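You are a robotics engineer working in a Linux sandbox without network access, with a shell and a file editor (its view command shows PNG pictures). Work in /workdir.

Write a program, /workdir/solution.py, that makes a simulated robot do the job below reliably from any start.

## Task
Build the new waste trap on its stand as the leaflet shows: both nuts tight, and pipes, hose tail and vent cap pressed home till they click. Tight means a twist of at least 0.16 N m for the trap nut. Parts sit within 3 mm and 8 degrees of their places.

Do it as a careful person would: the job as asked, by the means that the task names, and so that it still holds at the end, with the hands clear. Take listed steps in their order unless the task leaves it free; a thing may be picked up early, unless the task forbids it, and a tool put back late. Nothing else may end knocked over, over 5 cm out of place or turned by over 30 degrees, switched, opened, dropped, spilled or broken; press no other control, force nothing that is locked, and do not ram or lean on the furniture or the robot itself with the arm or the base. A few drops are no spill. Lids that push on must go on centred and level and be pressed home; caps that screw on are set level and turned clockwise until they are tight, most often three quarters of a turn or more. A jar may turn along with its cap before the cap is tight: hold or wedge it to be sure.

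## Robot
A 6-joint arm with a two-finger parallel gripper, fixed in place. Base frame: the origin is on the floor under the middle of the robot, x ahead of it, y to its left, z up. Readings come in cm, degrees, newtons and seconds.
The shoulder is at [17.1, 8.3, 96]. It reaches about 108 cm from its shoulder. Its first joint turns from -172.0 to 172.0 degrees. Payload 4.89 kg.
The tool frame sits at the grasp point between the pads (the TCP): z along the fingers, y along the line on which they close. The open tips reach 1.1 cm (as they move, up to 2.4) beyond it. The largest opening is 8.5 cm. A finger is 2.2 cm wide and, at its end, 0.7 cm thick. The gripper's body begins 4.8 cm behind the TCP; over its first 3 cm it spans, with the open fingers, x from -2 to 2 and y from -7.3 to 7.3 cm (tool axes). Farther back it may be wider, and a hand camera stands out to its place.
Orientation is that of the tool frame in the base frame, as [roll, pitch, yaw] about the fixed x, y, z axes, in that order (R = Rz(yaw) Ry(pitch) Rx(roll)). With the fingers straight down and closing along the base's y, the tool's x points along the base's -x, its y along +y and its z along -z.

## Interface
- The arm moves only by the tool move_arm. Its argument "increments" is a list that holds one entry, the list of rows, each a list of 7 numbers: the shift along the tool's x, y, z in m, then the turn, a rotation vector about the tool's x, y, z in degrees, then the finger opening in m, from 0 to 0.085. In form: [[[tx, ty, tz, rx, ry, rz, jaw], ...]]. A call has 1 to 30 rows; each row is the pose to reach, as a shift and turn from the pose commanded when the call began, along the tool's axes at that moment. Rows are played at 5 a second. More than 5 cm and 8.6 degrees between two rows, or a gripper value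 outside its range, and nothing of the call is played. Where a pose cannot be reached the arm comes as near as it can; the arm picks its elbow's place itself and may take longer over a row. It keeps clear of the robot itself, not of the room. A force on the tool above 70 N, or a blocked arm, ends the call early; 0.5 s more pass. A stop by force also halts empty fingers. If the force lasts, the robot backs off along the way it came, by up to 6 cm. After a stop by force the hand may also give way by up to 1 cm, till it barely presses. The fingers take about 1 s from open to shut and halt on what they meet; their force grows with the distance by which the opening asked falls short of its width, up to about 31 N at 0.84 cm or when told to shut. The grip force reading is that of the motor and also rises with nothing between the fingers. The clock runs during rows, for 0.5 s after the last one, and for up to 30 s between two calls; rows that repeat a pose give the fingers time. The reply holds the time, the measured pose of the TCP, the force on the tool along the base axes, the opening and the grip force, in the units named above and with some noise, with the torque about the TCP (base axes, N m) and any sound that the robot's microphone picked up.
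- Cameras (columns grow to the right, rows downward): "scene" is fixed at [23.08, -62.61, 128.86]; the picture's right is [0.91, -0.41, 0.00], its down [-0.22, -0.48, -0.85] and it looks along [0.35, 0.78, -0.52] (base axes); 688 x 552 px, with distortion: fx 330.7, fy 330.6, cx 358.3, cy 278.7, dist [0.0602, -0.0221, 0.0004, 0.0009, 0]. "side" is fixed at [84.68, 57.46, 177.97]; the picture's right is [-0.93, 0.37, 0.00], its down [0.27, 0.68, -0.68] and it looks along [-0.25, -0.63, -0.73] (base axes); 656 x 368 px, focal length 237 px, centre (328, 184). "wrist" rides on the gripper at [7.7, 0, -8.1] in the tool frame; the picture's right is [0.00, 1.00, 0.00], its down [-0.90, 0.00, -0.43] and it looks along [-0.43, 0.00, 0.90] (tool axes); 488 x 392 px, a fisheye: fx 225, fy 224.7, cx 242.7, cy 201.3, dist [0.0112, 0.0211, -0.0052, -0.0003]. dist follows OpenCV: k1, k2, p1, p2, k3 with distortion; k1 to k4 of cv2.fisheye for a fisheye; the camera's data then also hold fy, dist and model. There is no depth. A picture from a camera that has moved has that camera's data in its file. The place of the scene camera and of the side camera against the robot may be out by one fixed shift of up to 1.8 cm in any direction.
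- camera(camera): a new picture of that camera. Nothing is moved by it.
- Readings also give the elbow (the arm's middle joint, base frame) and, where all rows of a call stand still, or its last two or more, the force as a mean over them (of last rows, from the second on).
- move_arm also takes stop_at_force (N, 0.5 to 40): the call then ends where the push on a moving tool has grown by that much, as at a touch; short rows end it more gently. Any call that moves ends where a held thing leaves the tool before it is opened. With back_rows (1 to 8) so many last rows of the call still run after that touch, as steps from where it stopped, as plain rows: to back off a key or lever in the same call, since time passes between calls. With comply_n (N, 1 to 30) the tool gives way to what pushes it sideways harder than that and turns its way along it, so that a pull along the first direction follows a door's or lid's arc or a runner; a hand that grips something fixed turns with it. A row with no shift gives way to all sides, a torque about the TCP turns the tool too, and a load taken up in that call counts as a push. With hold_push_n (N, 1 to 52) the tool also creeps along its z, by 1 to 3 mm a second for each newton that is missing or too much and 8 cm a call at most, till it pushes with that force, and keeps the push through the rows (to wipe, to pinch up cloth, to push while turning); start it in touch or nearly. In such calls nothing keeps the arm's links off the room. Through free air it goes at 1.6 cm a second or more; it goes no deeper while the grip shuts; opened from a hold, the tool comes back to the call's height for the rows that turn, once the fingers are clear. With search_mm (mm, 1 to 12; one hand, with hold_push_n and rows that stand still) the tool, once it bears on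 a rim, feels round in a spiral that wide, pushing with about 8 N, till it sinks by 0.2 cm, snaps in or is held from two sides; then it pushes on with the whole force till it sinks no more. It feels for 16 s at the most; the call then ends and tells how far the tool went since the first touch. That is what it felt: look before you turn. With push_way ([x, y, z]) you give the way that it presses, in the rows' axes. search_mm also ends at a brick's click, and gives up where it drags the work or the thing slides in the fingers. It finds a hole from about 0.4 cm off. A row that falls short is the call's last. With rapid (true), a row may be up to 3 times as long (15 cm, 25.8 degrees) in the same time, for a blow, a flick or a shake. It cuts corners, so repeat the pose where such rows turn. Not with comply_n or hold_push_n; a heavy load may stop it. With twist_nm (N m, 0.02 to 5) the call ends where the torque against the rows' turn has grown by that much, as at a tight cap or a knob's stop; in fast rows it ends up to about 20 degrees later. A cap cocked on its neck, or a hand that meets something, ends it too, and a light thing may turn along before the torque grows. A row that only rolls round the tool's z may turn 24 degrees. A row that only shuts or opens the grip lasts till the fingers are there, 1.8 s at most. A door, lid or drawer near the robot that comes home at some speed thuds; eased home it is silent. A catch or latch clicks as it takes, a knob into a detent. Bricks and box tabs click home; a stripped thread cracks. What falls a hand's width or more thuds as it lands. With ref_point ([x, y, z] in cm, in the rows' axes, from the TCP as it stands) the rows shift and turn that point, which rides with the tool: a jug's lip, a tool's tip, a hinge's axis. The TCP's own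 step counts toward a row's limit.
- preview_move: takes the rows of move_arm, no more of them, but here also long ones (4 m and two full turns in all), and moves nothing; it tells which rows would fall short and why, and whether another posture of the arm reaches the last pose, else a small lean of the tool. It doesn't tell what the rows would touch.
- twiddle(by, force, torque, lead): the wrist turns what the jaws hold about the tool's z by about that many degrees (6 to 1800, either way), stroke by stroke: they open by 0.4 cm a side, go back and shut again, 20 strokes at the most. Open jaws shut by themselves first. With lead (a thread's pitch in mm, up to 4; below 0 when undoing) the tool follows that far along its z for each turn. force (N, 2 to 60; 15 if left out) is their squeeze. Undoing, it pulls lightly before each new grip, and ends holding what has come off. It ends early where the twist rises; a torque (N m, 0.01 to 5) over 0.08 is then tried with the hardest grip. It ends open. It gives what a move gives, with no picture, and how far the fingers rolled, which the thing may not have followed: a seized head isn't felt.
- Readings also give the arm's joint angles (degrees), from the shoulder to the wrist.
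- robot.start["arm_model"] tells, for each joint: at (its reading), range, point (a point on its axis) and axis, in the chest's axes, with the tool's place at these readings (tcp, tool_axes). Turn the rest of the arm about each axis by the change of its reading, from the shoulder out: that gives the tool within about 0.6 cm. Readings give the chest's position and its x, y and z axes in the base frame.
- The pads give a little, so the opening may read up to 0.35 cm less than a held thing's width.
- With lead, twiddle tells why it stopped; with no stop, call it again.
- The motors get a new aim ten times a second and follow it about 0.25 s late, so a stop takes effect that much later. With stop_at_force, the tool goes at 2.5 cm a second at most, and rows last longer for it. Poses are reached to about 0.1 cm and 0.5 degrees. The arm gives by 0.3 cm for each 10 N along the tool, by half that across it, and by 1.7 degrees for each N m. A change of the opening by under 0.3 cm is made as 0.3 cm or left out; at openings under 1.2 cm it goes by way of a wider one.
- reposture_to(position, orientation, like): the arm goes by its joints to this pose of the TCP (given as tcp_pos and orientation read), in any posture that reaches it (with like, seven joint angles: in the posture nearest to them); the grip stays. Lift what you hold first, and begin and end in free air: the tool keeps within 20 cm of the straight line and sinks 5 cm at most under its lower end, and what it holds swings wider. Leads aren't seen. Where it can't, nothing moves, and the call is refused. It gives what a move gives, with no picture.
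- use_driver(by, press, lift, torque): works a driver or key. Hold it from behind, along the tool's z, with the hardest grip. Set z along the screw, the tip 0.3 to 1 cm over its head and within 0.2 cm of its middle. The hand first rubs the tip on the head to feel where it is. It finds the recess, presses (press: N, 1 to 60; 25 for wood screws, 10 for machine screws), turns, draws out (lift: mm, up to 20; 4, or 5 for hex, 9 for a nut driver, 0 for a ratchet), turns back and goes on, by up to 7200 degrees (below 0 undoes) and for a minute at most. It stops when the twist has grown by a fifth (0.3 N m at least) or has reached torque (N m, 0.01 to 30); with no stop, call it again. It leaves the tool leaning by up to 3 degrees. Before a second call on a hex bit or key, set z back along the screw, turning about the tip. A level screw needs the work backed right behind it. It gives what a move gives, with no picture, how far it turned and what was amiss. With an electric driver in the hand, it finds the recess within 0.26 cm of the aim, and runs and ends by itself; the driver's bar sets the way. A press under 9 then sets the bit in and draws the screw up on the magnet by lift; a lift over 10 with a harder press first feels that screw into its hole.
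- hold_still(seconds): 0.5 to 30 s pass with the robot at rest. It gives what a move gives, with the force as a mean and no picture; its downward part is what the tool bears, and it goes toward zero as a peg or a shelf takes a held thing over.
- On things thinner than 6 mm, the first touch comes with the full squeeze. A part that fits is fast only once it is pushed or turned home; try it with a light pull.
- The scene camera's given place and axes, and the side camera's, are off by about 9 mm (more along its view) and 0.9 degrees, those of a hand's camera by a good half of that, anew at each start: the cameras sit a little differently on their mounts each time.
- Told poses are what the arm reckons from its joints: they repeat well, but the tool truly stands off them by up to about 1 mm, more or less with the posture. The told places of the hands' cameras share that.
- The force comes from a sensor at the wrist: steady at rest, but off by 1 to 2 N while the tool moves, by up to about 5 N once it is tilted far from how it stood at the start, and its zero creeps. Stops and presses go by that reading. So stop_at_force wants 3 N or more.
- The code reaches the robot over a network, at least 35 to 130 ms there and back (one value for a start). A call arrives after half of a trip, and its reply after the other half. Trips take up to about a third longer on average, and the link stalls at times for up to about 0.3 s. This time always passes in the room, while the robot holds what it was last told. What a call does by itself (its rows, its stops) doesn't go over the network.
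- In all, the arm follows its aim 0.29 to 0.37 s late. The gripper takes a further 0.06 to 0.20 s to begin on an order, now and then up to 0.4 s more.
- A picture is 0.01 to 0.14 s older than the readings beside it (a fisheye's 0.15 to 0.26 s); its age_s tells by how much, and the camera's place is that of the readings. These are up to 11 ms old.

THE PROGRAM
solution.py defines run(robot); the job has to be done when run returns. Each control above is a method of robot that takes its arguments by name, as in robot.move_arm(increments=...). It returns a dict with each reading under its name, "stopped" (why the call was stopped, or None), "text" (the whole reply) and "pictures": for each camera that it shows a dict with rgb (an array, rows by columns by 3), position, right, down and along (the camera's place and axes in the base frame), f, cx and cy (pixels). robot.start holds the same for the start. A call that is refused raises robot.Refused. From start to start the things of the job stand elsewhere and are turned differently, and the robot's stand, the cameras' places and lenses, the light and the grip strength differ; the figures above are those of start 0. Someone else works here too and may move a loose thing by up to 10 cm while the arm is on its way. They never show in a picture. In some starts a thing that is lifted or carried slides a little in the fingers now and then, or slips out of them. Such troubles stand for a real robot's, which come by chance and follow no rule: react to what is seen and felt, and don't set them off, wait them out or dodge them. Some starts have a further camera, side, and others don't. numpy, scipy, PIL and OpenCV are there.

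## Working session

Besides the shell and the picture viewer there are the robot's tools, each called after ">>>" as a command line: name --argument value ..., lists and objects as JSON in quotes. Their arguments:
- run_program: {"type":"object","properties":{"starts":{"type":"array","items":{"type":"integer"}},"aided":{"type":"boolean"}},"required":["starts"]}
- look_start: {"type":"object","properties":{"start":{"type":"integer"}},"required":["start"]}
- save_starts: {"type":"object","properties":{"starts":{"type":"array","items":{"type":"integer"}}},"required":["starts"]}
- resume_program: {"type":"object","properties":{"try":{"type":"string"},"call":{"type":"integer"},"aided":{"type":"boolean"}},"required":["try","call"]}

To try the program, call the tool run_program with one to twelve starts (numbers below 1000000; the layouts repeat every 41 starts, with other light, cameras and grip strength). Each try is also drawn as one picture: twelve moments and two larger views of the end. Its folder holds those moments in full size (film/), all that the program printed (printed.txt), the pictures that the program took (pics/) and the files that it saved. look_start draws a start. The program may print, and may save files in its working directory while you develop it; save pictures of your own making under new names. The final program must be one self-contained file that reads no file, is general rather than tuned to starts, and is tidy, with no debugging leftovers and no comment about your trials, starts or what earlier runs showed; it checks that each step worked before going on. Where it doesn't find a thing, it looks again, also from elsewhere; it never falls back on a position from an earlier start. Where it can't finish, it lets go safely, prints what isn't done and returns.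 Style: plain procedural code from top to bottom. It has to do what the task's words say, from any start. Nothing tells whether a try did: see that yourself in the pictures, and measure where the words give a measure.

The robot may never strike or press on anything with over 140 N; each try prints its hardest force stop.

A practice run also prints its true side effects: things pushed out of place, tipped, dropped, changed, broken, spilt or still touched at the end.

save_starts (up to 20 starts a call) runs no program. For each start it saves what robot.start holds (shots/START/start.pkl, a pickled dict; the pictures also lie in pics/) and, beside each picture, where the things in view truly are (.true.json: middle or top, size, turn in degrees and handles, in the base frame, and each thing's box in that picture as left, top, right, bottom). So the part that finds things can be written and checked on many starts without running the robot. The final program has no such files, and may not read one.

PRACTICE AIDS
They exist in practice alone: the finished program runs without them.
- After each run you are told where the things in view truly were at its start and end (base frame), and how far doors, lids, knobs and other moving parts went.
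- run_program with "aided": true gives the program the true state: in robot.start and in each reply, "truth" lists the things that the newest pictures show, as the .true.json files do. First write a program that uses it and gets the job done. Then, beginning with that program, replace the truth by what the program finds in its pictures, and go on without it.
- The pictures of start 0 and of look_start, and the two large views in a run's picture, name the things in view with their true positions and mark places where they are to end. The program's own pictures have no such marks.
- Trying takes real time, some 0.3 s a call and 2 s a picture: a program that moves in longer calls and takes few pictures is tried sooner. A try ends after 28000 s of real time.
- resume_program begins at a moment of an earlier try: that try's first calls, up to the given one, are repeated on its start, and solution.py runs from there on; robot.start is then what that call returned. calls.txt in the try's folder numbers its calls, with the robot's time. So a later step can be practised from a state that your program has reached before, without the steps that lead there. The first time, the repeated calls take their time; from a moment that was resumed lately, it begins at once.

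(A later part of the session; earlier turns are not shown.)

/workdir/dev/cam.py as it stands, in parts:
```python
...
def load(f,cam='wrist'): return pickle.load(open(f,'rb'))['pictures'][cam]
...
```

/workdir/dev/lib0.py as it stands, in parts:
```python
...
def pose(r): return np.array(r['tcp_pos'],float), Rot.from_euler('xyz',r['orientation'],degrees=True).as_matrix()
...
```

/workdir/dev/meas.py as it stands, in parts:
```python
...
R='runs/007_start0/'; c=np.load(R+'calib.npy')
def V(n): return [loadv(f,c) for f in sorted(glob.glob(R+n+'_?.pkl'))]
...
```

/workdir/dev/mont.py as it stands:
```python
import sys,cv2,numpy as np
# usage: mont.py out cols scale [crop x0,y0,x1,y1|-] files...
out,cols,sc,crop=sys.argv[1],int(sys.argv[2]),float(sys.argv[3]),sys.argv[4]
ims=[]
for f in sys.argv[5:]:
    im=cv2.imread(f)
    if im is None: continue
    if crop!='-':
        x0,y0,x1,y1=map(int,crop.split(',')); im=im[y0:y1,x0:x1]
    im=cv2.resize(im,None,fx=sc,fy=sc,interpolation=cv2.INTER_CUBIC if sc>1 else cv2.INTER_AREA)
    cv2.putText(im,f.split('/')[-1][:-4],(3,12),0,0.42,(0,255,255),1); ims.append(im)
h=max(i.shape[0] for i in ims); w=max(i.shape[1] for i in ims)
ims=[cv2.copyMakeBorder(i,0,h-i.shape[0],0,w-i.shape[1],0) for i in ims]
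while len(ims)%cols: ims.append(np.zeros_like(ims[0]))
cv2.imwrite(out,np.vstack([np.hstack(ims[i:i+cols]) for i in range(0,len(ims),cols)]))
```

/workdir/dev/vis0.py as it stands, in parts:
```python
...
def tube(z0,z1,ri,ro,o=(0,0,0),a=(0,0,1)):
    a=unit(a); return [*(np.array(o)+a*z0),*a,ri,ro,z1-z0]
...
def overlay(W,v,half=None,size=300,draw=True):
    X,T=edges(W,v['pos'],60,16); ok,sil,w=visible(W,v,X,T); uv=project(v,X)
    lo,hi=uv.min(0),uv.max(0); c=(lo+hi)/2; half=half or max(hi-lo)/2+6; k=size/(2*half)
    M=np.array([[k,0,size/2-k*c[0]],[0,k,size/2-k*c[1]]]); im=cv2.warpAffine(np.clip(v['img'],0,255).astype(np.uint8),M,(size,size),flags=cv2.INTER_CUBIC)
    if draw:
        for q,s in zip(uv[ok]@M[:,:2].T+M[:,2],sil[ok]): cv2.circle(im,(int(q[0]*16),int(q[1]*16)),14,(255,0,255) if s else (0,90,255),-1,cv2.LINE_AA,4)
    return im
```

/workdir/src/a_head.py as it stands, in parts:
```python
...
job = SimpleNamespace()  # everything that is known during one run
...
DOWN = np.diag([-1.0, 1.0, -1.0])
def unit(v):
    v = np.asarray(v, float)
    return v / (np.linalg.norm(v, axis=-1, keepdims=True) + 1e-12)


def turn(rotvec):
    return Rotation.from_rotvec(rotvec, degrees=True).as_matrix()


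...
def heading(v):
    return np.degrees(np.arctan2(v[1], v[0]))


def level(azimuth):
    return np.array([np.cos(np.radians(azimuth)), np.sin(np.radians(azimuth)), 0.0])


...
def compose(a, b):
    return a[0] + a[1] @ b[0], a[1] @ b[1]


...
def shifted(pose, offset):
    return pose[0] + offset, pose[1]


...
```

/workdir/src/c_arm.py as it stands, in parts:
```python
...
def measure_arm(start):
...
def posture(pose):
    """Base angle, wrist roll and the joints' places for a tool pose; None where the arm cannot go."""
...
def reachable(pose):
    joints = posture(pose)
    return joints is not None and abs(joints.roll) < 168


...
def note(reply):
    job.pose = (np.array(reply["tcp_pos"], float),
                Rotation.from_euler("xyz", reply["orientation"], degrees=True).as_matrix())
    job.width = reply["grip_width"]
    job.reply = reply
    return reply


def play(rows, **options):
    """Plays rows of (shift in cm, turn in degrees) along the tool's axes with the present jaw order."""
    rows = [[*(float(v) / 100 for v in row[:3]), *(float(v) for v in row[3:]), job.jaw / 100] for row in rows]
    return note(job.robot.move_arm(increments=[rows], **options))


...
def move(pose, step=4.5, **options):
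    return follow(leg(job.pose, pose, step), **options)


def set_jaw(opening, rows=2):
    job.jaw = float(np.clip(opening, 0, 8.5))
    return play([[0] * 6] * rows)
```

View /tmp/m.png

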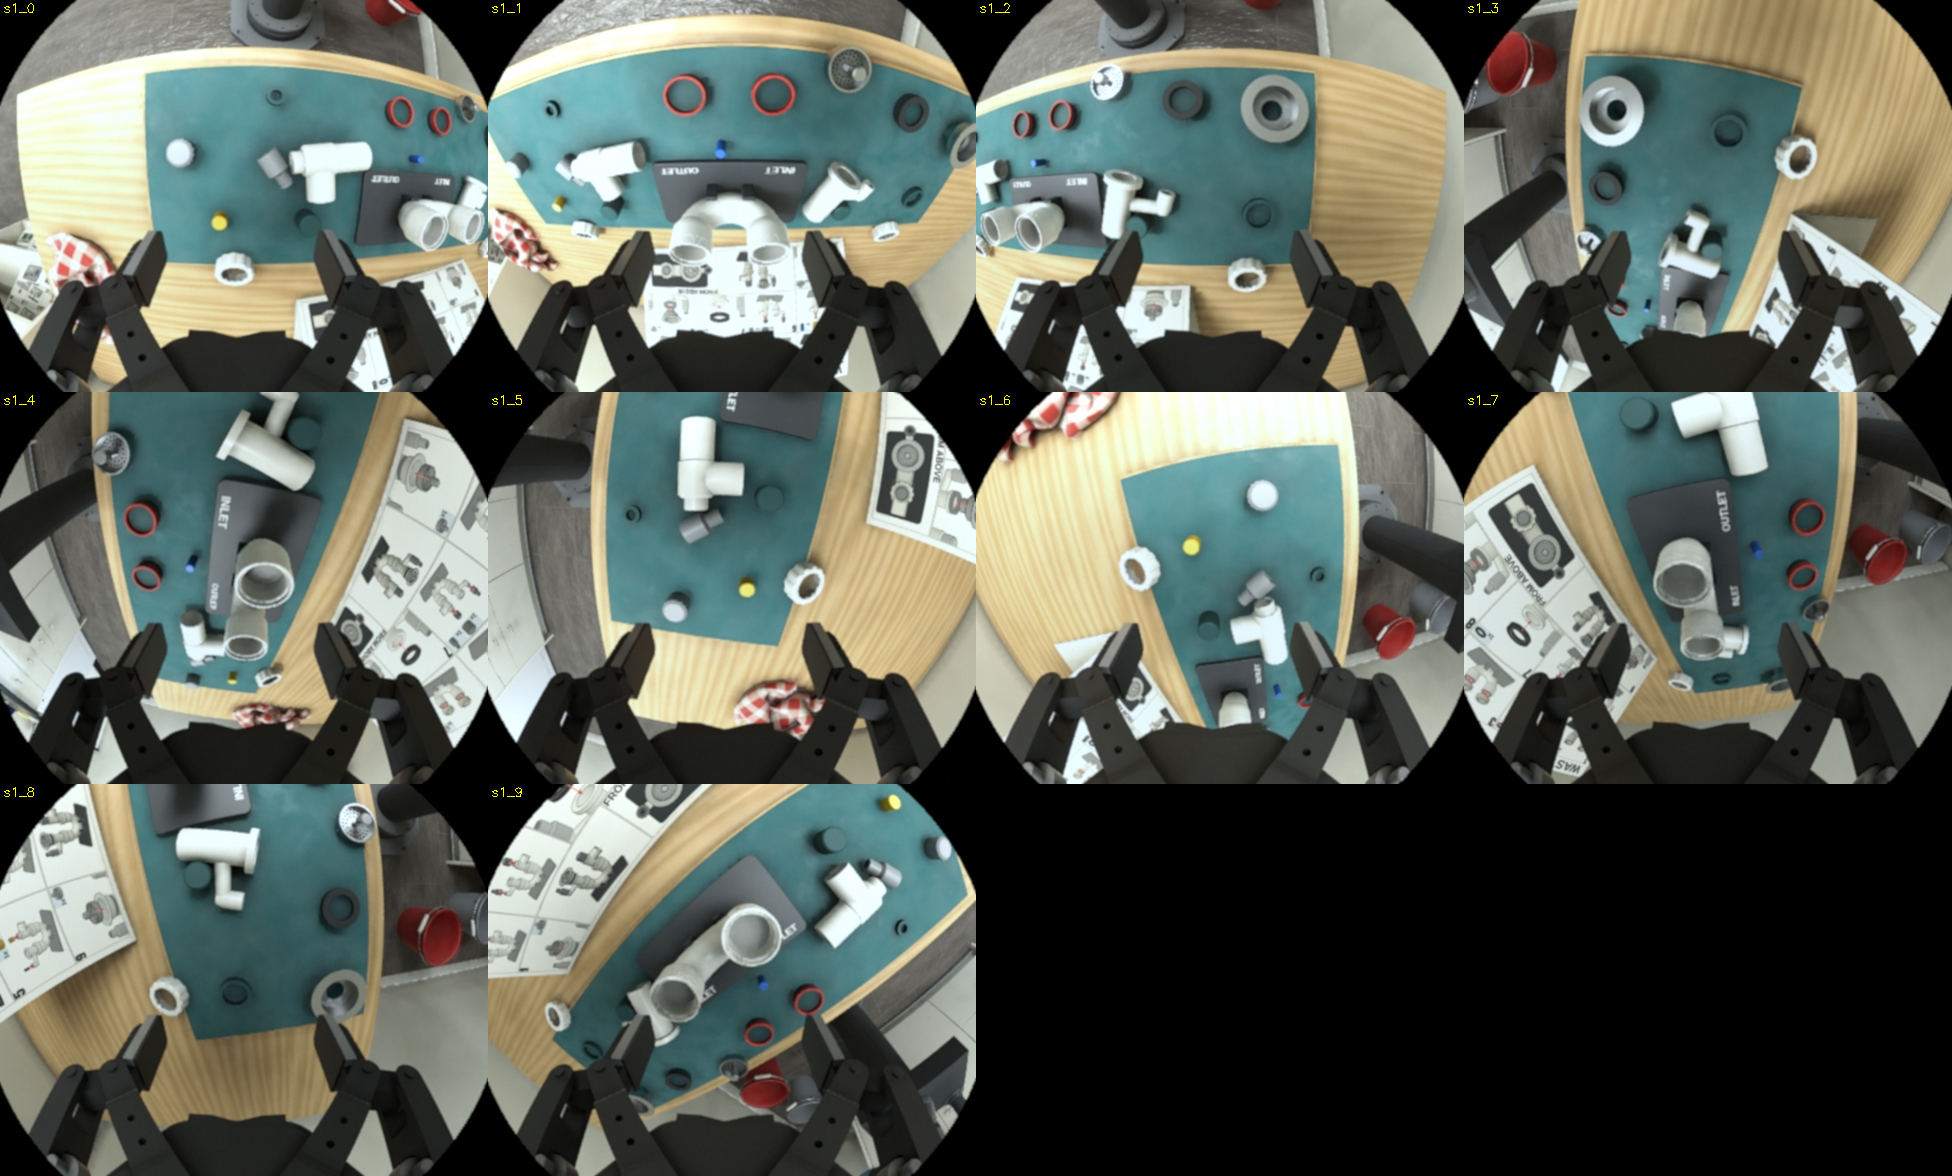

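```bash
cd /workdir && cat > dev/x_lib.py <<'E'
import pickle
def show(tag,r=None):
    r=r or job.reply
    extra=[l for l in r['text'].split('\n') if l.split(':')[0] not in('time','tcp_pos','orientation','wrist_force','wrist_torque','grip_width','finger_force','joint angles','elbow','chest position','chest axes',"joints allow a turn about the tool's z of")]
    print(tag,'t',r['time'],r['tcp_pos'],r['orientation'],'F',r['wrist_force'],'T',r['wrist_torque'],'w',r['grip_width'],r['finger_force'],r['stopped'] or '',*extra,[(k,r[k]) for k in r if 'sound' in k])
def snap(name,cam='wrist'):
    r=job.robot.camera(camera=cam); r['reading']={k:v for k,v in job.reply.items() if k!='pictures'}; pickle.dump(r,open(f'{name}.pkl','wb'))
    cv2.imwrite(f'{name}.png',r['pictures'][cam]['rgb'][:,:,::-1]); return r
def truth(r,name): print('   truth',name,[(t['centre'],t['yaw'],t['tilt']) for t in r['truth'] if name in t['name']])
def tip(w): return 1.1+np.sqrt(5.75**2-(3.7-(8.54-w)/2)**2)-4.4
def frame(a,b):
    a=unit(a); b=unit(b-a*(a@np.array(b,float))); return np.array([b,np.cross(a,b),a]).T
def gr(az,phi,h,d,w,flip=1,px=0,py=0):
    u=level(az); e=Z; c,s=np.cos(np.radians(phi)),np.sin(np.radians(phi))
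    z=-(c*e+s*u); x=flip*(c*u-s*e); R=np.array([x,np.cross(z,x),z]).T
    return e*h-z*(tip(w)-d)-x*px-R[:,1]*py,R
def back(pose,d): return pose[0]-pose[1][:,2]*d,pose[1]
def init(robot):
    job.robot=robot; r=robot.start
    measure_arm(pickle.load(open('/workdir/shots/0/start.pkl','rb')) if 'arm_model' not in r else r)
    if 'tcp_pos' not in r: r=robot.hold_still(seconds=0.5)
    note(r); job.jaw=min(8.5,r['grip_width']) if r['finger_force']<8 else 0
E
python - <<'E'
exec(open('/workdir/src/a_head.py').read()); exec(open('/workdir/src/c_arm.py').read())
import pickle
measure_arm(pickle.load(open('/workdir/shots/0/start.pkl','rb'))); print(job.arm)
E
tail -5 runs/009_start0/calls.txt; ls runs/009_start0; cat dev/joint.py | head -60
```

```text
namespace(base=array([ 5.99,  0.  , 96.  ]), side=np.float64(13.402439999999999), upper=np.float64(42.49817208980796), fore=np.float64(39.193900936938284), knuckle=np.float64(10.005455), hand=np.float64(24.210613))
83 226.9 s move_arm
84 226.9 s camera
85 228.2 s move_arm
86 229.6 s move_arm
87 229.6 s camera
a0.pkl
a0.png
a1.pkl
a1.png
b0.pkl
b0.png
b1.pkl
b1.png
c0.pkl
c0.png
c1.pkl
c1.png
calls.txt
d0.pkl
d0.png
d1.pkl
d1.png
done.pkl
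done.png
e0.pkl
e0.png
e1.pkl
e1.png
film
film.png
n00.pkl
n00.png
n01.pkl
n01.png
n30.pkl
n30.png
n31.pkl
n31.png
n40.pkl
n40.png
n41.pkl
n41.png
pics
printed.txt
solution.py
import sys; sys.path.insert(0,'dev')
import meas; from meas import *
store={}
def job(n,fn,dims,p,R0=I,fixed=(),rot=('rx','ry'),vs=None):
    x=dict(dims,x=p[0],y=p[1],z=p[2],rx=0,ry=0,rz=0); vs=V(n); b=posed(fn,R0)
    x,e=fit(b,x,['x','y','z',*rot],vs,(7,5,4,3),prior=1)
    fs=sorted(glob.glob(R+n+'_?.pkl'))
    if n in('sock','seal5'): fs+=sorted(glob.glob(R+'cal_?.pkl'))
    store[n]=[b,x,list(dims)+['x','y','z',*rot],[pickle.load(open(f,'rb'))['pictures']['wrist'] for f in fs],dict(x)]
meas.job=job
for k in jobs: jobs[k]()
c=meas.c.copy()
for rng in (3,2.5,2,1.5,1.5,1.5,1.5):
    H=np.eye(6)*1e-2; g=np.zeros(6); back=[]; es={}
    for n,(b,x,free,ps,x0) in store.items():
        W=b(x); Ws=[b({**x,k:x[k]+1e-4}) for k in free]; J=[];K=[];r=[];wt=[]
        for p in ps:
            v=mkview(p,c); X,T=edges(W,v['pos']); ok,sil,w=visible(W,v,X,T); uv=project(v,X)
            t=unit(project(v,X+0.01*T)-uv); nn=np.stack([t[:,1],-t[:,0]],1); ok&=((uv[:,1]<240)|(abs(uv[:,0]-243)<65))&(uv[:,1]>5)&(np.hypot(*(uv-v['c']).T)<230)
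            if not ok.any(): continue
            s,gg=search(v,uv[ok],nn[ok],rng)
            J.append(np.stack([((project(v,edges(Wk,v['pos'])[0])-uv)*nn).sum(1)[ok]/1e-4 for Wk in Ws],1)); r.append(s)
            K.append(np.stack([((project(mkview(p,c+1e-5*np.eye(6)[i]),X)-uv)*nn).sum(1)[ok]/1e-5 for i in range(6)],1))
            wt.append(np.clip((gg-5)/25,0,1)*np.where(sil[ok],1,.4))
        J=np.vstack(J);K=np.vstack(K);r=np.concatenate(r);wt=np.concatenate(wt); w=wt/(1+(r/(0.3*rng))**2); es[n]=np.median(abs(r[wt>.3]))
        A=np.linalg.inv(J.T@(J*w[:,None])+np.eye(len(free))/.2**2); B=J.T@(K*w[:,None]); a=J.T@(w*r)+np.array([x0[k]-x[k] for k in free])/.2**2
        H+=K.T@(K*w[:,None])-B.T@A@B; g+=K.T@(w*r)-B.T@A@a; back.append((x,free,A,B,a))
    dc=np.linalg.solve(H,g); c+=dc
    for x,free,A,B,a in back:
        for k,d in zip(free,A@(a-B@dc)): x[k]+=d
    print(c[:3].round(3),np.degrees(c[3:]).round(3))
np.save(R+'calib2.npy',c)
ims=[]
for n,(b,x,free,ps,x0) in store.items():
    print(n,'res %.2f'%es[n],' '.join('%s=%.3f'%(k,x[k]) for k in free))
    if n[:4] in('stra','tail','bowl','pipe','tee-','sock'): ims.append(np.hstack([overlay(b(x),mkview(p,c),size=380,draw=i%2==0) for i,p in enumerate(ps[:4])]))
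cv2.imwrite('pics/a.png',np.vstack(ims[:3])[:,:,::-1]); cv2.imwrite('pics/b.png',np.vstack(ims[3:])[:,:,::-1])
```

```bash
cd /workdir && cat dev/meas.py; ls runs/007_start0 | grep pkl | tr '\n' ' '; python - <<'E'
import pickle
for t in pickle.load(open('/workdir/runs/009_start0/done.pkl','rb'))['truth']: print(t)
E
```

```text
import sys; sys.path.insert(0,'dev')
from vis0 import *
R='runs/007_start0/'; c=np.load(R+'calib.npy')
def V(n): return [loadv(f,c) for f in sorted(glob.glob(R+n+'_?.pkl'))]
def posed(fn,R0):
    return lambda x: moved(fn(x),Rot.from_rotvec([x['rx'],x['ry'],x['rz']]).as_matrix()@R0,np.array([x['x'],x['y'],x['z']]))
def frame(a,b):
    a=unit(a); b=unit(b-a*(a@np.array(b,float))); return np.array([b,np.cross(a,b),a]).T
I=np.eye(3)
def job(n,fn,dims,p,R0=I,fixed=(),rot=('rx','ry'),vs=None):
    x=dict(dims,x=p[0],y=p[1],z=p[2],rx=0,ry=0,rz=0); vs=vs or V(n); b=posed(fn,R0)
    x,e=fit(b,x,['x','y','z',*rot],vs,(7,5,4,3),prior=1)
    x,e=fit(b,x,[k for k in dims if k not in fixed]+['x','y','z',*rot],vs,(3,2.5,2,1.5,1.5,1.5),prior=.2)
    print(n,'res %.2f'%e,' '.join('%s=%.3f'%kv for kv in x.items()))
    return np.hstack([overlay(b(x),v) for v in vs[:5]])
jobs=dict(
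seal=lambda: job('seal5',lambda x:[tube(0,x['h'],x['ri'],x['ro'])],dict(h=.9,ri=1.88,ro=2.2),(58.1,5.6,76.1)),
gasket=lambda: job('gasket24',lambda x:[tube(0,x['h'],x['ri'],x['ro'])],dict(h=.8,ri=1.65,ro=2.6),(58.1,24.5,76.1)),
nut=lambda: job('nut15',lambda x:[tube(0,x['h']-.3,2.5,x['ro']),tube(x['h']-.3,x['h'],x['ri'],x['ro'])],dict(h=2.1,ri=1.9,ro=2.8),(60.8,12.7,75.1)),
valve=lambda: job('valve-38',lambda x:[tube(0,x['h'],0,x['ro'])],dict(h=2.7,ro=.6),(81,-38.6,75.1)),
flo=lambda: job('float-15',lambda x:[tube(0,x['h'],0,x['ro'])],dict(h=2.4,ro=1),(80.6,-15.4,75.1)),
cap=lambda: job('cap-23',lambda x:[tube(0,x['h'],0,x['ro'])],dict(h=3.1,ro=1.7),(53.9,-23.1,75.1)),
strainer=lambda: job('strainer36',lambda x:[tube(0,x['h1'],x['ri'],x['ro']),tube(0,.2,0,x['ri']),tube(.2,x['h2'],0,x['rs']),tube(x['h2'],x['h'],0,x['rk'])],dict(h1=1.5,ri=2.35,ro=2.55,h2=2.6,rs=.3,h=3.8,rk=.8),(67.6,36.5,75.1)),
tail=lambda: job('tail-12',lambda x:[tube(0,x['h1'],x['ri'],x['ro']),tube(x['h1'],x['h'],x['r2i'],x['r2'])],dict(h1=3.1,ri=1.1,ro=1.45,h=5,r2i=.55,r2=.85),(68.2,-14.6,76.5),frame([.07,1,0],[0,0,1]),rot=('rx','rz')),
bowl=lambda: job('bowl32',lambda x:[tube(0,x['h1'],x['r1i'],x['r1']),tube(x['h1'],x['h2'],x['r2i'],x['r2']),tube(x['h2'],x['h'],x['r2i'],x['r3'])],dict(h1=2.2,r1i=1.3,r1=1.55,h2=4.4,r2i=2.6,r2=2.8,h=4.6,r3=4),(84.7,32,75.3),frame([.857,0,.515],[0,1,0]),rot=('ry','rz')),
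inlet=lambda: job('pipe21',lambda x:[tube(0,x['h1'],x['ri'],x['ro']),tube(x['h1'],x['h'],x['ri'],x['rf']),tube(1.7,x['bx'],0,x['rb'],(0,0,x['bz']),(1,0,x['sl'])),tube(x['z0'],x['z1'],x['rri'],x['rr'],(x['bx'],0,0))],dict(h1=7.8,ri=1.6,ro=1.8,h=8.6,rf=2.6,bx=6.3,rb=.95,bz=4.6,sl=.1,z0=5.3,z1=7.8,rri=.7,rr=1.0),(68.2,16.7,76.9),frame([.03,1,.085],[1,0,-.15]),rot=('rx','ry','rz')),
tee=lambda: job('tee-32',lambda x:[tube(0,x['h1'],x['ri'],x['ro']),tube(x['h1'],x['h2'],x['rsi'],x['rm']),tube(x['h2'],x['h'],x['rsi'],x['rs']),tube(1.5,x['bx'],x['rbi'],x['rb'],(0,0,x['bz']),(1,0,0))],dict(h1=4.5,ri=1.6,ro=1.8,h2=8.8,rsi=1.1,rm=2.1,h=10.6,rs=1.35,bx=5.2,rbi=1.7,rb=1.9,bz=6.6),(62.2,-34.4,77.1),frame([-.8,.6,0],[-.6,-.8,0]),rot=('rx','ry','rz')),
sock=lambda: job('sock',lambda x:sum([[tube(-x['h'],-x['d'],x['ri'],x['ro'],(0,s*x['dy'],0)),tube(-x['d'],0,x['rs'],x['ro'],(0,s*x['dy'],0))] for s in (1,-1)],[]),dict(h=4,d=.7,ri=1.9,ro=2.5,rs=2.25,dy=4.6),(73.1,1,86.1),rot=('rz',)),
)
if __name__=='__main__':
    cv2.imwrite('pics/a.png',np.vstack([jobs[k]() for k in sys.argv[1:]])[:,:,::-1])
bowl32_0.pkl bowl32_1.pkl bowl32_2.pkl bowl32_3.pkl bowl32_4.pkl cal_0.pkl cal_1.pkl cal_2.pkl cal_3.pkl cal_4.pkl cal_5.pkl cal_6.pkl cal_7.pkl cal_8.pkl cal_9.pkl cap-23_0.pkl cap-23_1.pkl cap-23_2.pkl cap-23_3.pkl cap-23_4.pkl float-15_0.pkl float-15_1.pkl float-15_2.pkl float-15_3.pkl float-15_4.pkl g_0.pkl g_1.pkl g_2.pkl g_3.pkl g_4.pkl g_5.pkl g_6.pkl gasket24_0.pkl gasket24_1.pkl gasket24_2.pkl gasket24_3.pkl gasket24_4.pkl gw_0.pkl gw_1.pkl gw_2.pkl gw_3.pkl gw_4.pkl gw_5.pkl gw_6.pkl nut15_0.pkl nut15_1.pkl nut15_2.pkl nut15_3.pkl nut15_4.pkl pipe21_0.pkl pipe21_1.pkl pipe21_2.pkl pipe21_3.pkl pipe21_4.pkl seal5_0.pkl seal5_1.pkl seal5_2.pkl seal5_3.pkl seal5_4.pkl sock_0.pkl sock_1.pkl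 sock_2.pkl sock_3.pkl sock_4.pkl strainer36_0.pkl strainer36_1.pkl strainer36_2.pkl strainer36_3.pkl strainer36_4.pkl tail-12_0.pkl tail-12_1.pkl tail-12_2.pkl tail-12_3.pkl tail-12_4.pkl tee-32_0.pkl tee-32_1.pkl tee-32_2.pkl tee-32_3.pkl tee-32_4.pkl valve-38_0.pkl valve-38_1.pkl valve-38_2.pkl valve-38_3.pkl valve-38_4.pkl {'name': 'red seal', 'centre': [73.1, 5.7, 86.1], 'size': [4.4, 4.4, 0.9], 'yaw': -90.0, 'tilt': 0, 'foot_top_z': [85.7, 86.6]}
{'name': 'red seal', 'centre': [73.0, -3.5, 86.1], 'size': [4.4, 4.4, 0.9], 'yaw': -90.0, 'tilt': 0, 'foot_top_z': [85.7, 86.6]}
{'name': 'waste gasket', 'centre': [58.1, 24.5, 76.5], 'size': [5.2, 5.2, 0.8], 'yaw': -90.0, 'tilt': 0, 'foot_top_z': [76.1, 76.9]}
{'name': 'waste bowl', 'centre': [86.7, 32.0, 76.5], 'size': [8.0, 8.0, 4.6], 'yaw': 82.0, 'tilt': 59, 'foot_top_z': [71.1, 81.9]}
{'name': 'basket strainer', 'centre': [67.6, 36.5, 77.0], 'size': [5.1, 5.1, 3.8], 'yaw': 170.0, 'tilt': 0, 'foot_top_z': [75.1, 78.9]}
{'name': 'blue check valve', 'centre': [81.0, -38.6, 76.4], 'size': [1.2, 1.2, 2.7], 'yaw': -13.0, 'tilt': 0, 'foot_top_z': [75.1, 77.8]}
{'name': 'yellow vent float', 'centre': [80.6, -15.4, 76.3], 'size': [2.0, 2.0, 2.4], 'yaw': -79.0, 'tilt': 0, 'foot_top_z': [75.1, 77.5]}
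{'name': 'trap nut', 'centre': [73.1, 5.7, 86.0], 'size': [5.7, 5.7, 2.1], 'yaw': -103.0, 'tilt': 0, 'foot_top_z': [84.9, 87.0]}
{'name': 'trap nut', 'centre': [73.1, -3.5, 86.0], 'size': [5.7, 5.7, 2.1], 'yaw': 34.0, 'tilt': 0, 'foot_top_z': [84.9, 87.0]}
{'name': 'inlet pipe', 'centre': [70.6, 21.1, 76.8], 'size': [9.9, 5.2, 8.6], 'yaw': 178.0, 'tilt': 85, 'foot_top_z': [72.9, 80.8]}
{'name': 'hose tail', 'centre': [68.3, -12.1, 76.5], 'size': [2.9, 2.9, 5.0], 'yaw': 86.0, 'tilt': 90, 'foot_top_z': [74.8, 78.2]}
{'name': 'outlet tee', 'centre': [57.1, -32.4, 77.1], 'size': [7.3, 4.2, 10.6], 'yaw': -127.0, 'tilt': 90, 'foot_top_z': [74.9, 79.4]}
{'name': 'vent cap', 'centre': [53.9, -23.1, 76.6], 'size': [3.5, 3.5, 3.1], 'yaw': 174.0, 'tilt': 0, 'foot_top_z': [75.1, 78.2]}
{'name': 'trap bend stand', 'centre': [73.1, 1.1, 80.6], 'size': [21.0, 12.0, 11.0], 'yaw': -90.0, 'tilt': 0, 'foot_top_z': [75.1, 86.1]}
{'name': 'teal work board', 'centre': [67.6, 1.0, 76.2], 'size': [84.0, 29.6, 4.5], 'yaw': -90.0, 'tilt': 0, 'foot_top_z': [74.0, 78.5]}
{'name': 'waste trap leaflet', 'centre': [95.6, -4.5, 87.3], 'size': [42.0, 19.3, 26.5], 'yaw': -88.0, 'tilt': 0, 'foot_top_z': [74.0, 100.5]}
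```

```bash
cd /workdir && cat > /tmp/t.py <<'E'
import sys; sys.path.insert(0,'dev')
import meas; from meas import *
meas.c=np.load(R+'calib2.npy')
rows=[]
for s in (1,-1):
    rows.append(job('tail-12',lambda x:[tube(0,x['h1'],x['ri'],x['ro']),tube(x['h1'],x['h'],x['r2i'],x['r2'])],dict(h1=3.1,ri=1.13,ro=1.43,h=5,r2i=.6,r2=.88),(68.2-2.5*s,-12.3,76.5),frame([s,0,0],[0,0,1]),rot=('ry','rz')))
b=[tube(0,5,0,1.4,(65.7,-12.3,76.5),(1,0,0))]
rows.append(np.hstack([overlay(np.array(b),v,draw=False) for v in V('tail-12')]))
cv2.imwrite('pics/a.png',np.vstack(rows)[:,:,::-1])
E
python /tmp/t.py
```

```text
tail-12 res 0.25 h1=3.148 ri=1.207 ro=1.451 h=4.974 r2i=0.608 r2=0.877 x=65.709 y=-11.850 z=76.486 rx=0.000 ry=0.008 rz=-0.076
tail-12 res 0.33 h1=2.989 ri=0.955 ro=1.472 h=4.934 r2i=0.582 r2=0.836 x=70.581 y=-12.850 z=76.363 rx=0.000 ry=0.045 rz=-0.075
```

View /workdir/pics/a.png

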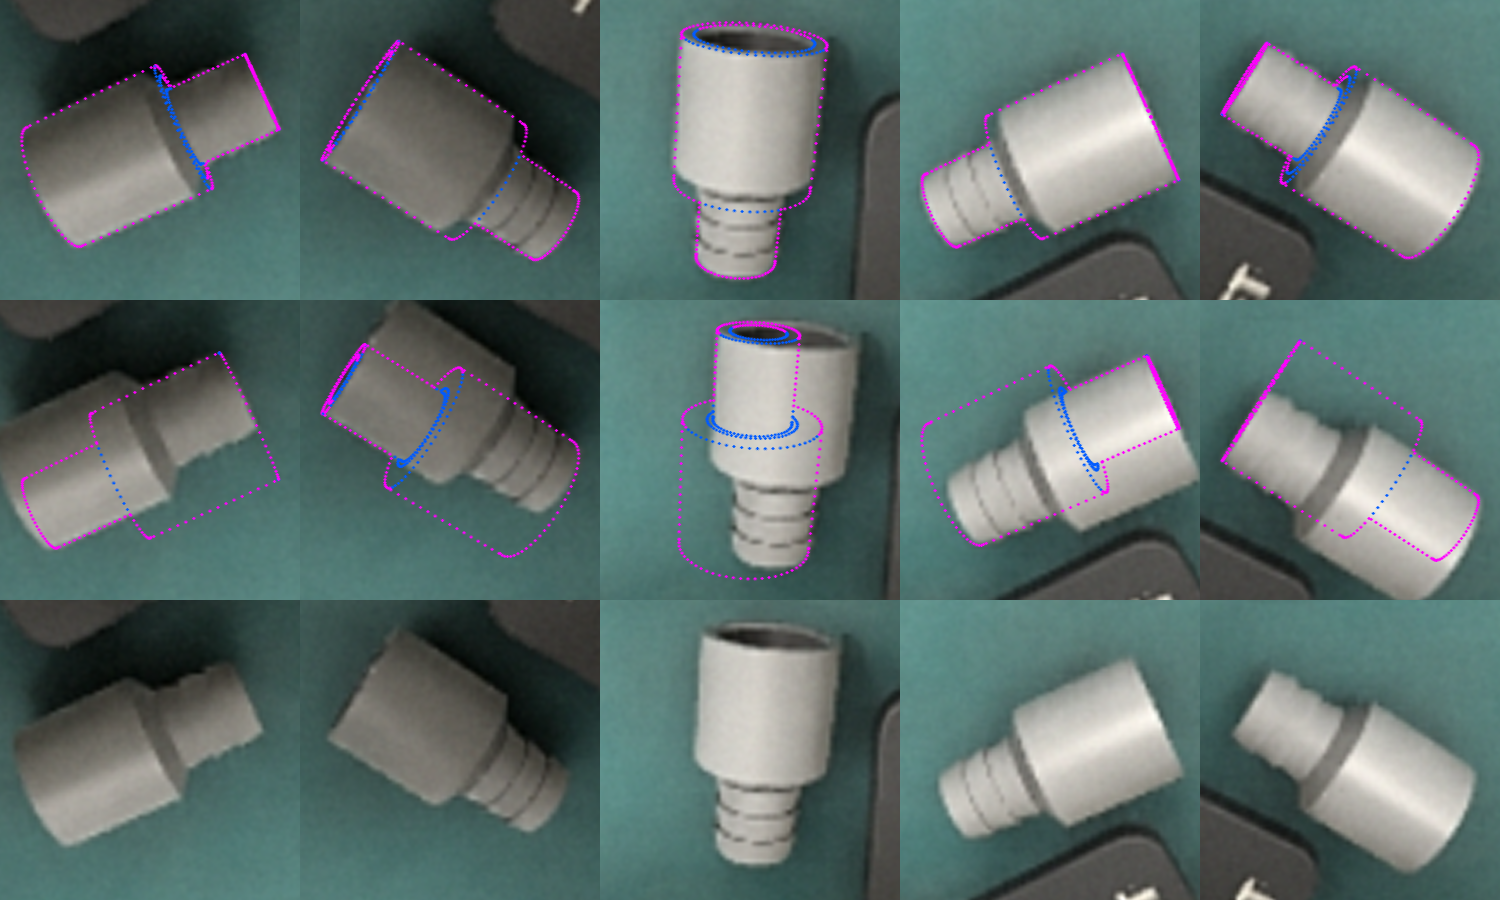

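```bash
cd /workdir && cat > dev/body.py <<'E'
def down(d,force,step=.15,**kw):
    return move(shifted(job.pose,-Z*d),step,stop_at_force=force,**kw)
def run(robot):
    init(robot); job.jaw=8.5
    rv=lambda v: turn(np.degrees(v))
    inlet=(np.array([68.116,16.937,76.826]),rv([.016,.063,-.013])@frame([.03,1,.085],[1,0,-.15]))
    tee=(np.array([62.227,-34.396,77.094]),rv([.025,-.013,-.007])@frame([-.8,.6,0],[-.6,-.8,0]))
    for name,P,h,w,op,sock,yaw,d in (('inlet',inlet,8.2,5.2,6.2,np.array([73.08,5.66,86.07]),180,0.9),('tee',tee,9.7,2.8,4.5,np.array([73.06,-3.53,86.07]),-90,.7)):
        az=heading(P[1].T@Z); print(name,'az',az)
        G=gr(90*np.sign(az),45,h,d,w); g=compose(P,G); print(g[0],reachable(g))
        move((job.pose[0]*[1,1,0]+[0,0,102],job.pose[1])); job.jaw=op
        pre=back(g,6); move((pre[0]*[1,1,0]+[0,0,102],pre[1])); move(pre); show('pre'); truth(snap(name+'0'),name)
        move(g,1,stop_at_force=6); show('at'); set_jaw(0,4); show('shut')
        move(shifted(job.pose,Z*3),1); show('lift'); truth(snap(name+'1'),name)
        move((job.pose[0]*[1,1,0]+[0,0,104],job.pose[1]))
        T=compose((sock+Z*2.0,turn(Z*yaw)),G); print(T[0],reachable(T))
        move(shifted(T,Z*5)); move(T,2,rest=2); show('over'); truth(snap(name+'2'),name)
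        for k in range(3):
            down(6,4+4*k); show('down%d'%k); truth(snap(name+'3%d'%k),name)
        set_jaw(op,3); move(back(job.pose,5),2); show('off'); truth(snap(name+'4'),name); snap(name+'4s','scene')
E
cat src/a_head.py src/c_arm.py dev/x_lib.py dev/body.py > solution.py
```

```text
(no output)
```

>>> resume_program --try "009_start0" --call 87 --aided true

```text
start 0: the program crashed; ended at 292 s after 35 calls; force stops 0; side effects: trap outlet is still touched; picture: runs/011_start0/film.png
truly, at the start (base frame, cm): red seal middle [58.1, 5.6, 76.5], turned -90.0 degrees; red seal middle [58.1, -3.6, 76.5], turned -90.0 degrees; waste gasket middle [58.1, 24.5, 76.5], turned -90.0 degrees; waste bowl middle [86.7, 32.0, 76.5], turned 82.0 degrees; basket strainer middle [67.6, 36.5, 77.0], turned 170.0 degrees; blue check valve middle [81.0, -38.6, 76.4], turned -13.0 degrees; yellow vent float middle [80.6, -15.4, 76.3], turned -79.0 degrees; trap nut middle [56.1, 15.9, 76.1], turned 111.0 degrees; trap nut middle [56.0, -14.2, 76.1], turned -112.0 degrees; inlet pipe middle [70.6, 21.1, 76.8], turned 178.0 degrees; hose tail middle [68.2, -12.4, 76.5], turned -4.0 degrees; outlet tee middle [57.1, -32.5, 77.1], turned -127.0 degrees; vent cap middle [53.9, -23.1, 76.6], turned 174.0 degrees
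truly, at the end (base frame, cm): red seal middle [73.1, 5.7, 86.1], turned -90.0 degrees; red seal middle [73.0, -3.5, 86.1], turned -90.0 degrees; waste gasket middle [58.1, 24.5, 76.5], turned -90.0 degrees; waste bowl middle [86.7, 32.0, 76.5], turned 82.0 degrees; basket strainer middle [67.6, 36.5, 77.0], turned 170.0 degrees; blue check valve middle [81.0, -38.6, 76.4], turned -13.0 degrees; yellow vent float middle [80.6, -15.4, 76.3], turned -79.0 degrees; trap nut middle [73.1, 5.7, 86.0], turned -103.0 degrees; trap nut middle [73.1, -3.5, 86.0], turned 34.0 degrees; inlet pipe middle [70.7, 5.8, 87.7], turned -2.0 degrees; hose tail middle [68.3, -12.1, 76.5], turned 86.0 degrees; outlet tee middle [72.5, -6.2, 97.7], turned -93.0 degrees; vent cap middle [53.9, -23.1, 76.6], turned 174.0 degrees; trap bend stand middle [73.1, 1.1, 80.6], turned -90.0 degrees; teal work board middle [67.6, 1.0, 76.2], turned -90.0 degrees; waste trap leaflet middle [95.6, -4.5, 87.3], turned -88.0 degrees
sked; the commanded pose now lies on the row's line, as far along as the tool got []
   truth inlet [([70.7, 5.7, 87.7], 0.0, 0)]
down2 t 265.1 [73.08, 6.53, 92.47] [179.8, 45.4, 89.6] F [0.6, -1.6, 2.0] T [0.08, -0.07, -0.01] w 5.19 30.7 stopped in row 6: the force on the tool changed by as much as was asked; the commanded pose now lies on the row's line, as far along as the tool got stopped in row 6: the force on the tool changed by as much as was asked; the commanded pose now lies on the row's line, as far along as the tool got []
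   truth inlet [([70.7, 5.7, 87.7], 0.0, 0)]
off t 268.6 [73.03, 9.96, 95.98] [179.5, 44.9, 89.4] F [0.0, -1.5, 0.1] T [0.16, -0.03, -0.01] w 6.15 0.1  []
   truth inlet [([70.7, 5.8, 87.7], -2.0, 1)]
tee az 91.59189884784303
[ 53.54112018 -27.82868368  78.33955008] False
pre t 277.4 [50.05, -25.27, 82.61] [-177.7, -44.6, -38.9] F [0.7, -3.1, 1.3] T [0.38, 0.17, 0.21] w 4.47 0.1  []
   truth tee [([57.1, -32.4, 77.1], -127.0, 90)]
at t 280.8 [53.58, -27.86, 78.33] [-177.7, -44.6, -38.9] F [0.2, -2.7, 1.3] T [0.34, 0.12, 0.19] w 4.47 0.4  []
shut t 282.8 [53.56, -27.84, 78.37] [-177.8, -44.6, -38.9] F [0.3, -3.2, 1.0] T [0.33, 0.09, 0.22] w 3.6 30.1  mean force: [0.35, -2.78, 1.21] []
lift t 284.3 [53.57, -27.85, 81.38] [-177.8, -44.6, -38.9] F [0.9, -2.7, 0.1] T [0.3, 0.13, 0.14] w 3.6 29.9  []
   truth tee [([57.8, -32.6, 80.1], -120.0, 90)]
[74.25485512 -3.53       98.96485512] False
Traceback (most recent call last):
  File "solution.py", line 212, in run
    move(shifted(T,Z*5)); move(T,2,rest=2); show('over'); truth(snap(name+'2'),name)
                          ~~~~^^^^^^^^^^^^
  File "solution.py", line 166, in move
    return follow(leg(job.pose, pose, step), **options)
  File "solution.py", line 159, in follow
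    reply = play([[*shift, *rotvec_of(rot)] for shift, rot in steps], **options)
  File "solution.py", line 150, in play
    return note(job.robot.move_arm(increments=[rows], **options))
                ~~~~~~~~~~~~~~~~~~^^^^^^^^^^^^^^^^^^^^^^^^^^^^^^
Refused: row 1 steps farther than a row can; nothing moved
```

```bash
cd /workdir && cut -c1-260 runs/011_start0/printed.txt | head -30; cat runs/011_start0/calls.txt | tail -36 | tr '\n' ';'; python dev/mont.py /tmp/m.png 4 1 - runs/011_start0/inlet{0,1,2,30,32,4}.png runs/011_start0/tee{0,1}.png
```

```text
inlet az -102.30484806077304
[68.72852352 25.82835382 78.52345124] True
pre t 237.2 [69.81, 29.57, 83.02] [164.0, -38.2, -81.2] F [-0.1, -0.1, 0.2] T [0.04, -0.03, 0.02] w 6.21 0.0  []
   truth inlet [([70.6, 21.1, 76.8], 178.0, 85)]
at t 240.7 [68.72, 25.84, 78.55] [164.0, -38.1, -81.8] F [-0.1, -0.2, 0.0] T [0.02, -0.02, 0.01] w 6.21 0.0  []
shut t 242.6 [68.72, 25.86, 78.57] [164.5, -38.4, -82.1] F [-0.3, 0.0, -0.1] T [-0.01, -0.04, 0.02] w 5.19 30.6  mean force: [0.14, 0.07, 0.03] []
lift t 244.1 [68.7, 25.82, 81.55] [164.5, -38.3, -82.1] F [-0.4, 0.0, -0.7] T [0.01, -0.06, 0.03] w 5.19 30.7  []
   truth inlet [([70.6, 21.1, 79.8], 179.0, 85)]
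[73.08        6.49420199 97.10420199] True
over t 253.8 [73.09, 6.52, 97.02] [179.9, 45.2, 89.7] F [0.5, -0.6, -0.3] T [0.09, 0.03, -0.05] w 5.19 30.3  mean force: [0.33, -0.61, -0.28] []
   truth inlet [([70.7, 5.7, 92.3], 0.0, 0)]
down0 t 261.9 [73.07, 6.54, 92.48] [179.8, 45.4, 89.6] F [0.0, -1.3, 1.2] T [0.09, -0.14, 0.06] w 5.19 30.8 stopped in row 4: the force on the tool changed by as much as was asked; the commanded pose now lies on the row's line, as far along as the tool got sto
   truth inlet [([70.7, 5.7, 87.7], 0.0, 0)]
down1 t 263.3 [73.09, 6.54, 92.48] [179.8, 45.4, 89.6] F [0.2, -1.4, 1.5] T [0.05, -0.08, 0.01] w 5.19 30.7 stopped in row 4: the force on the tool changed by as much as was asked; the commanded pose now lies on the row's line, as far along as the tool got sto
   truth inlet [([70.7, 5.7, 87.7], 0.0, 0)]
down2 t 265.1 [73.08, 6.53, 92.47] [179.8, 45.4, 89.6] F [0.6, -1.6, 2.0] T [0.08, -0.07, -0.01] w 5.19 30.7 stopped in row 6: the force on the tool changed by as much as was asked; the commanded pose now lies on the row's line, as far along as the tool got st
   truth inlet [([70.7, 5.7, 87.7], 0.0, 0)]
off t 268.6 [73.03, 9.96, 95.98] [179.5, 44.9, 89.4] F [0.0, -1.5, 0.1] T [0.16, -0.03, -0.01] w 6.15 0.1  []
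   truth inlet [([70.7, 5.8, 87.7], -2.0, 1)]
tee az 91.59189884784303
[ 53.54112018 -27.82868368  78.33955008] False
pre t 277.4 [50.05, -25.27, 82.61] [-177.7, -44.6, -38.9] F [0.7, -3.1, 1.3] T [0.38, 0.17, 0.21] w 4.47 0.1  []
   truth tee [([57.1, -32.4, 77.1], -127.0, 90)]
at t 280.8 [53.58, -27.86, 78.33] [-177.7, -44.6, -38.9] F [0.2, -2.7, 1.3] T [0.34, 0.12, 0.19] w 4.47 0.4  []
shut t 282.8 [53.56, -27.84, 78.37] [-177.8, -44.6, -38.9] F [0.3, -3.2, 1.0] T [0.33, 0.09, 0.22] w 3.6 30.1  mean force: [0.35, -2.78, 1.21] []
lift t 284.3 [53.57, -27.85, 81.38] [-177.8, -44.6, -38.9] F [0.9, -2.7, 0.1] T [0.3, 0.13, 0.14] w 3.6 29.9  []
   truth tee [([57.8, -32.6, 80.1], -120.0, 90)]
[74.25485512 -3.53       98.96485512] False
Traceback (most recent call last):
86 229.6 s move_arm;87 229.6 s camera;88 231.0 s move_arm;89 235.3 s move_arm;90 237.2 s move_arm;91 237.3 s camera;92 240.7 s move_arm;93 242.6 s move_arm;94 244.1 s move_arm;95 244.2 s camera;96 246.1 s move_arm;97 252.1 s move_arm;98 253.8 s move_arm;99 253.8 s camera;100 260.6 s move_arm;101 261.9 s move_arm;102 261.9 s camera;103 263.3 s move_arm;104 263.4 s camera;105 265.1 s move_arm;106 265.2 s camera;107 267.1 s move_arm;108 268.6 s move_arm;109 268.7 s camera;110 268.8 s camera;111 270.1 s move_arm;112 275.5 s move_arm;113 277.4 s move_arm;114 277.4 s camera;115 280.8 s move_arm;116 282.8 s move_arm;117 284.3 s move_arm;118 284.4 s camera;119 286.5 s move_arm;120 290.5 s move_arm;121 291.5 s move_arm;
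```

View /tmp/m.png

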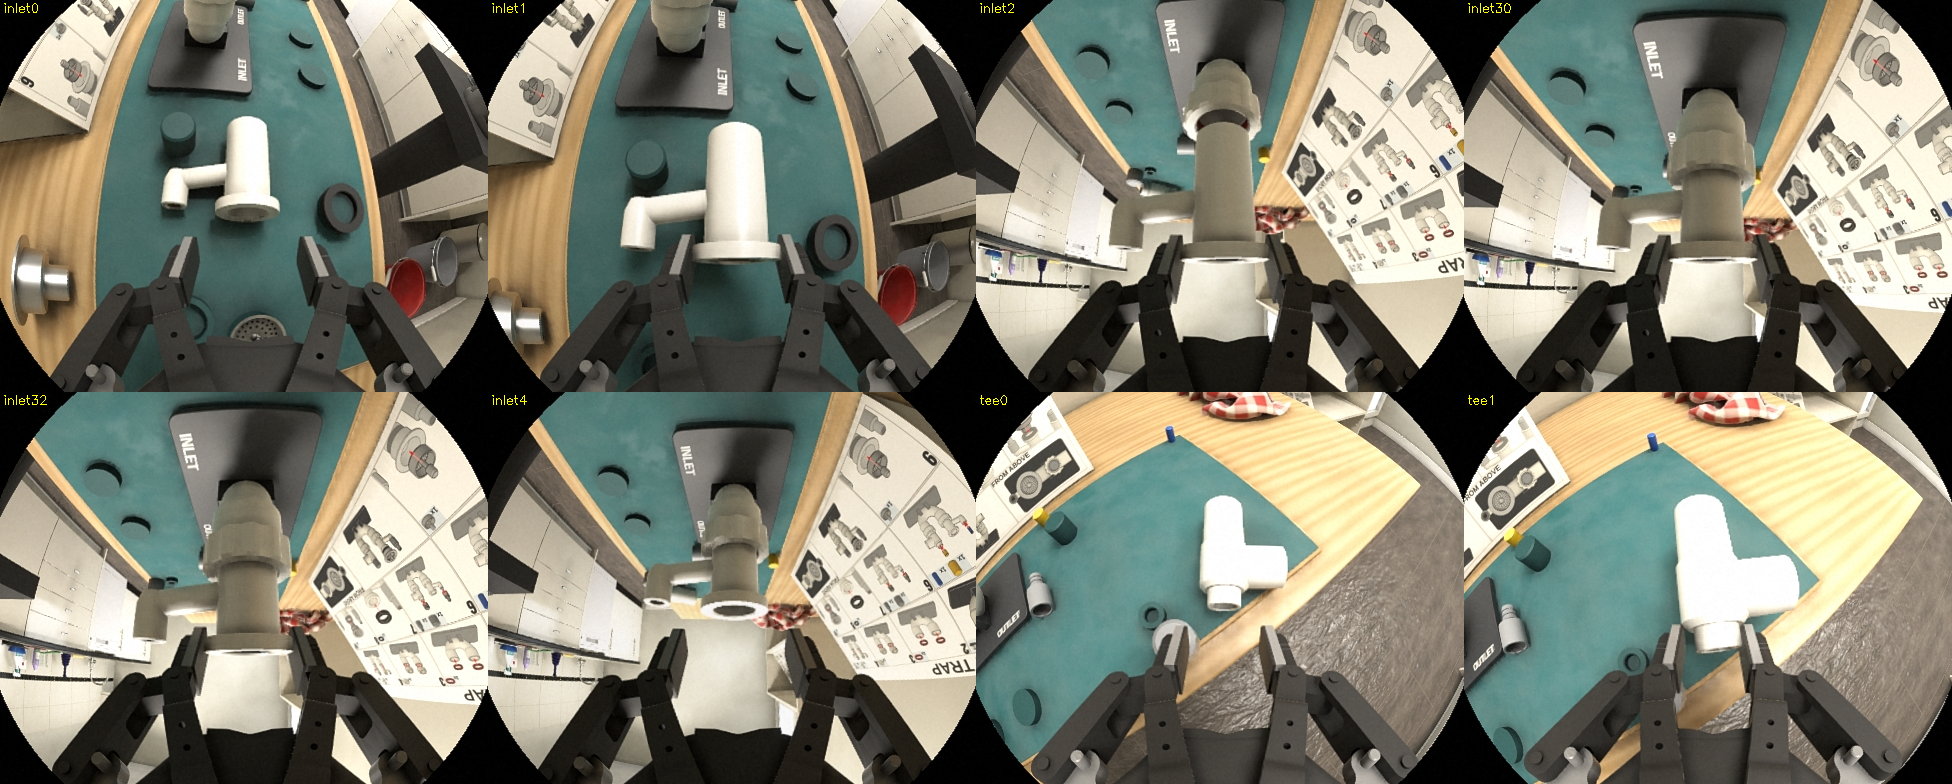

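```bash
cd /workdir && python - <<'E'
s=open('dev/x_lib.py').read()
s=s.replace("r['stopped'] or '',*extra,[(k,r[k]) for k in r if 'sound' in k])","*[e[:110] for e in extra])")
open('dev/x_lib.py','w').write(s)
E
cat > dev/body.py <<'E'
def down(d,force,step=.15,**kw):
    return move(shifted(job.pose,-Z*d),step,stop_at_force=force,**kw)
def up(z): return move((job.pose[0]*[1,1,0]+[0,0,z],job.pose[1]))
def run(robot):
    init(robot); job.jaw=6.4
    rv=lambda v: turn(np.degrees(v))
    sock=np.array([73.08,5.66,83.4])
    up(102)
    g=(sock+Z*(7.5+tip(5.2)),turn(Z*0)@DOWN)
    move(shifted(g,Z*6)); move(g,1,stop_at_force=6); show('at'); set_jaw(0,3); show('shut')
    move((job.pose[0],turn(Z*-88)@DOWN),twist_nm=.3); show('turned'); truth(snap('a'),'inlet')
    for f in (4,8,12,16,22,30):
        play([[0]*6]*8,hold_push_n=f); show('push%d'%f); print(list(job.reply.keys()) if f==4 else '')
    truth(snap('b'),'inlet')
    move(shifted(job.pose,Z*1.2),.1,stop_at_force=5); show('pull'); truth(snap('c'),'inlet')
    set_jaw(6.4); up(102)
    tee=(np.array([62.227,-34.396,77.094]),rv([.025,-.013,-.007])@frame([-.8,.6,0],[-.6,-.8,0]))
    for name,P,h,w,op,sock,yaw,d in (('tee',tee,10.0,2.8,4.5,np.array([73.06,-3.53,86.07]),0,.4),):
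        G=gr(90,45,h,d,w,flip=-1); g=compose(P,G); print(g[0],reachable(g),posture(g).roll)
        job.jaw=op
        pre=back(g,6); move((pre[0]*[1,1,0]+[0,0,102],job.pose[1]));  move((pre[0]*[1,1,0]+[0,0,102],pre[1])); move(pre); show('pre'); truth(snap(name+'0'),name)
        move(g,1,stop_at_force=6); show('at'); set_jaw(0,4); show('shut')
        move(shifted(job.pose,Z*3),1); show('lift'); truth(snap(name+'1'),name)
        up(108)
        for yaw in (180,150,210,120,240):
            T=compose((sock+Z*2.0,turn(Z*yaw)),G); print(yaw,T[0],reachable(T))
            if reachable(T): break
        move((T[0]*[1,1,0]+[0,0,108],T[1])); move(T,2,rest=2); show('over'); truth(snap(name+'2'),name)
        down(6,4); show('down'); truth(snap(name+'3'),name)
        set_jaw(op,3); move(back(job.pose,5),2); show('off'); truth(snap(name+'4'),name); snap(name+'4s','scene')
E
cat src/a_head.py src/c_arm.py dev/x_lib.py dev/body.py > solution.py
```

```text
(no output)
```

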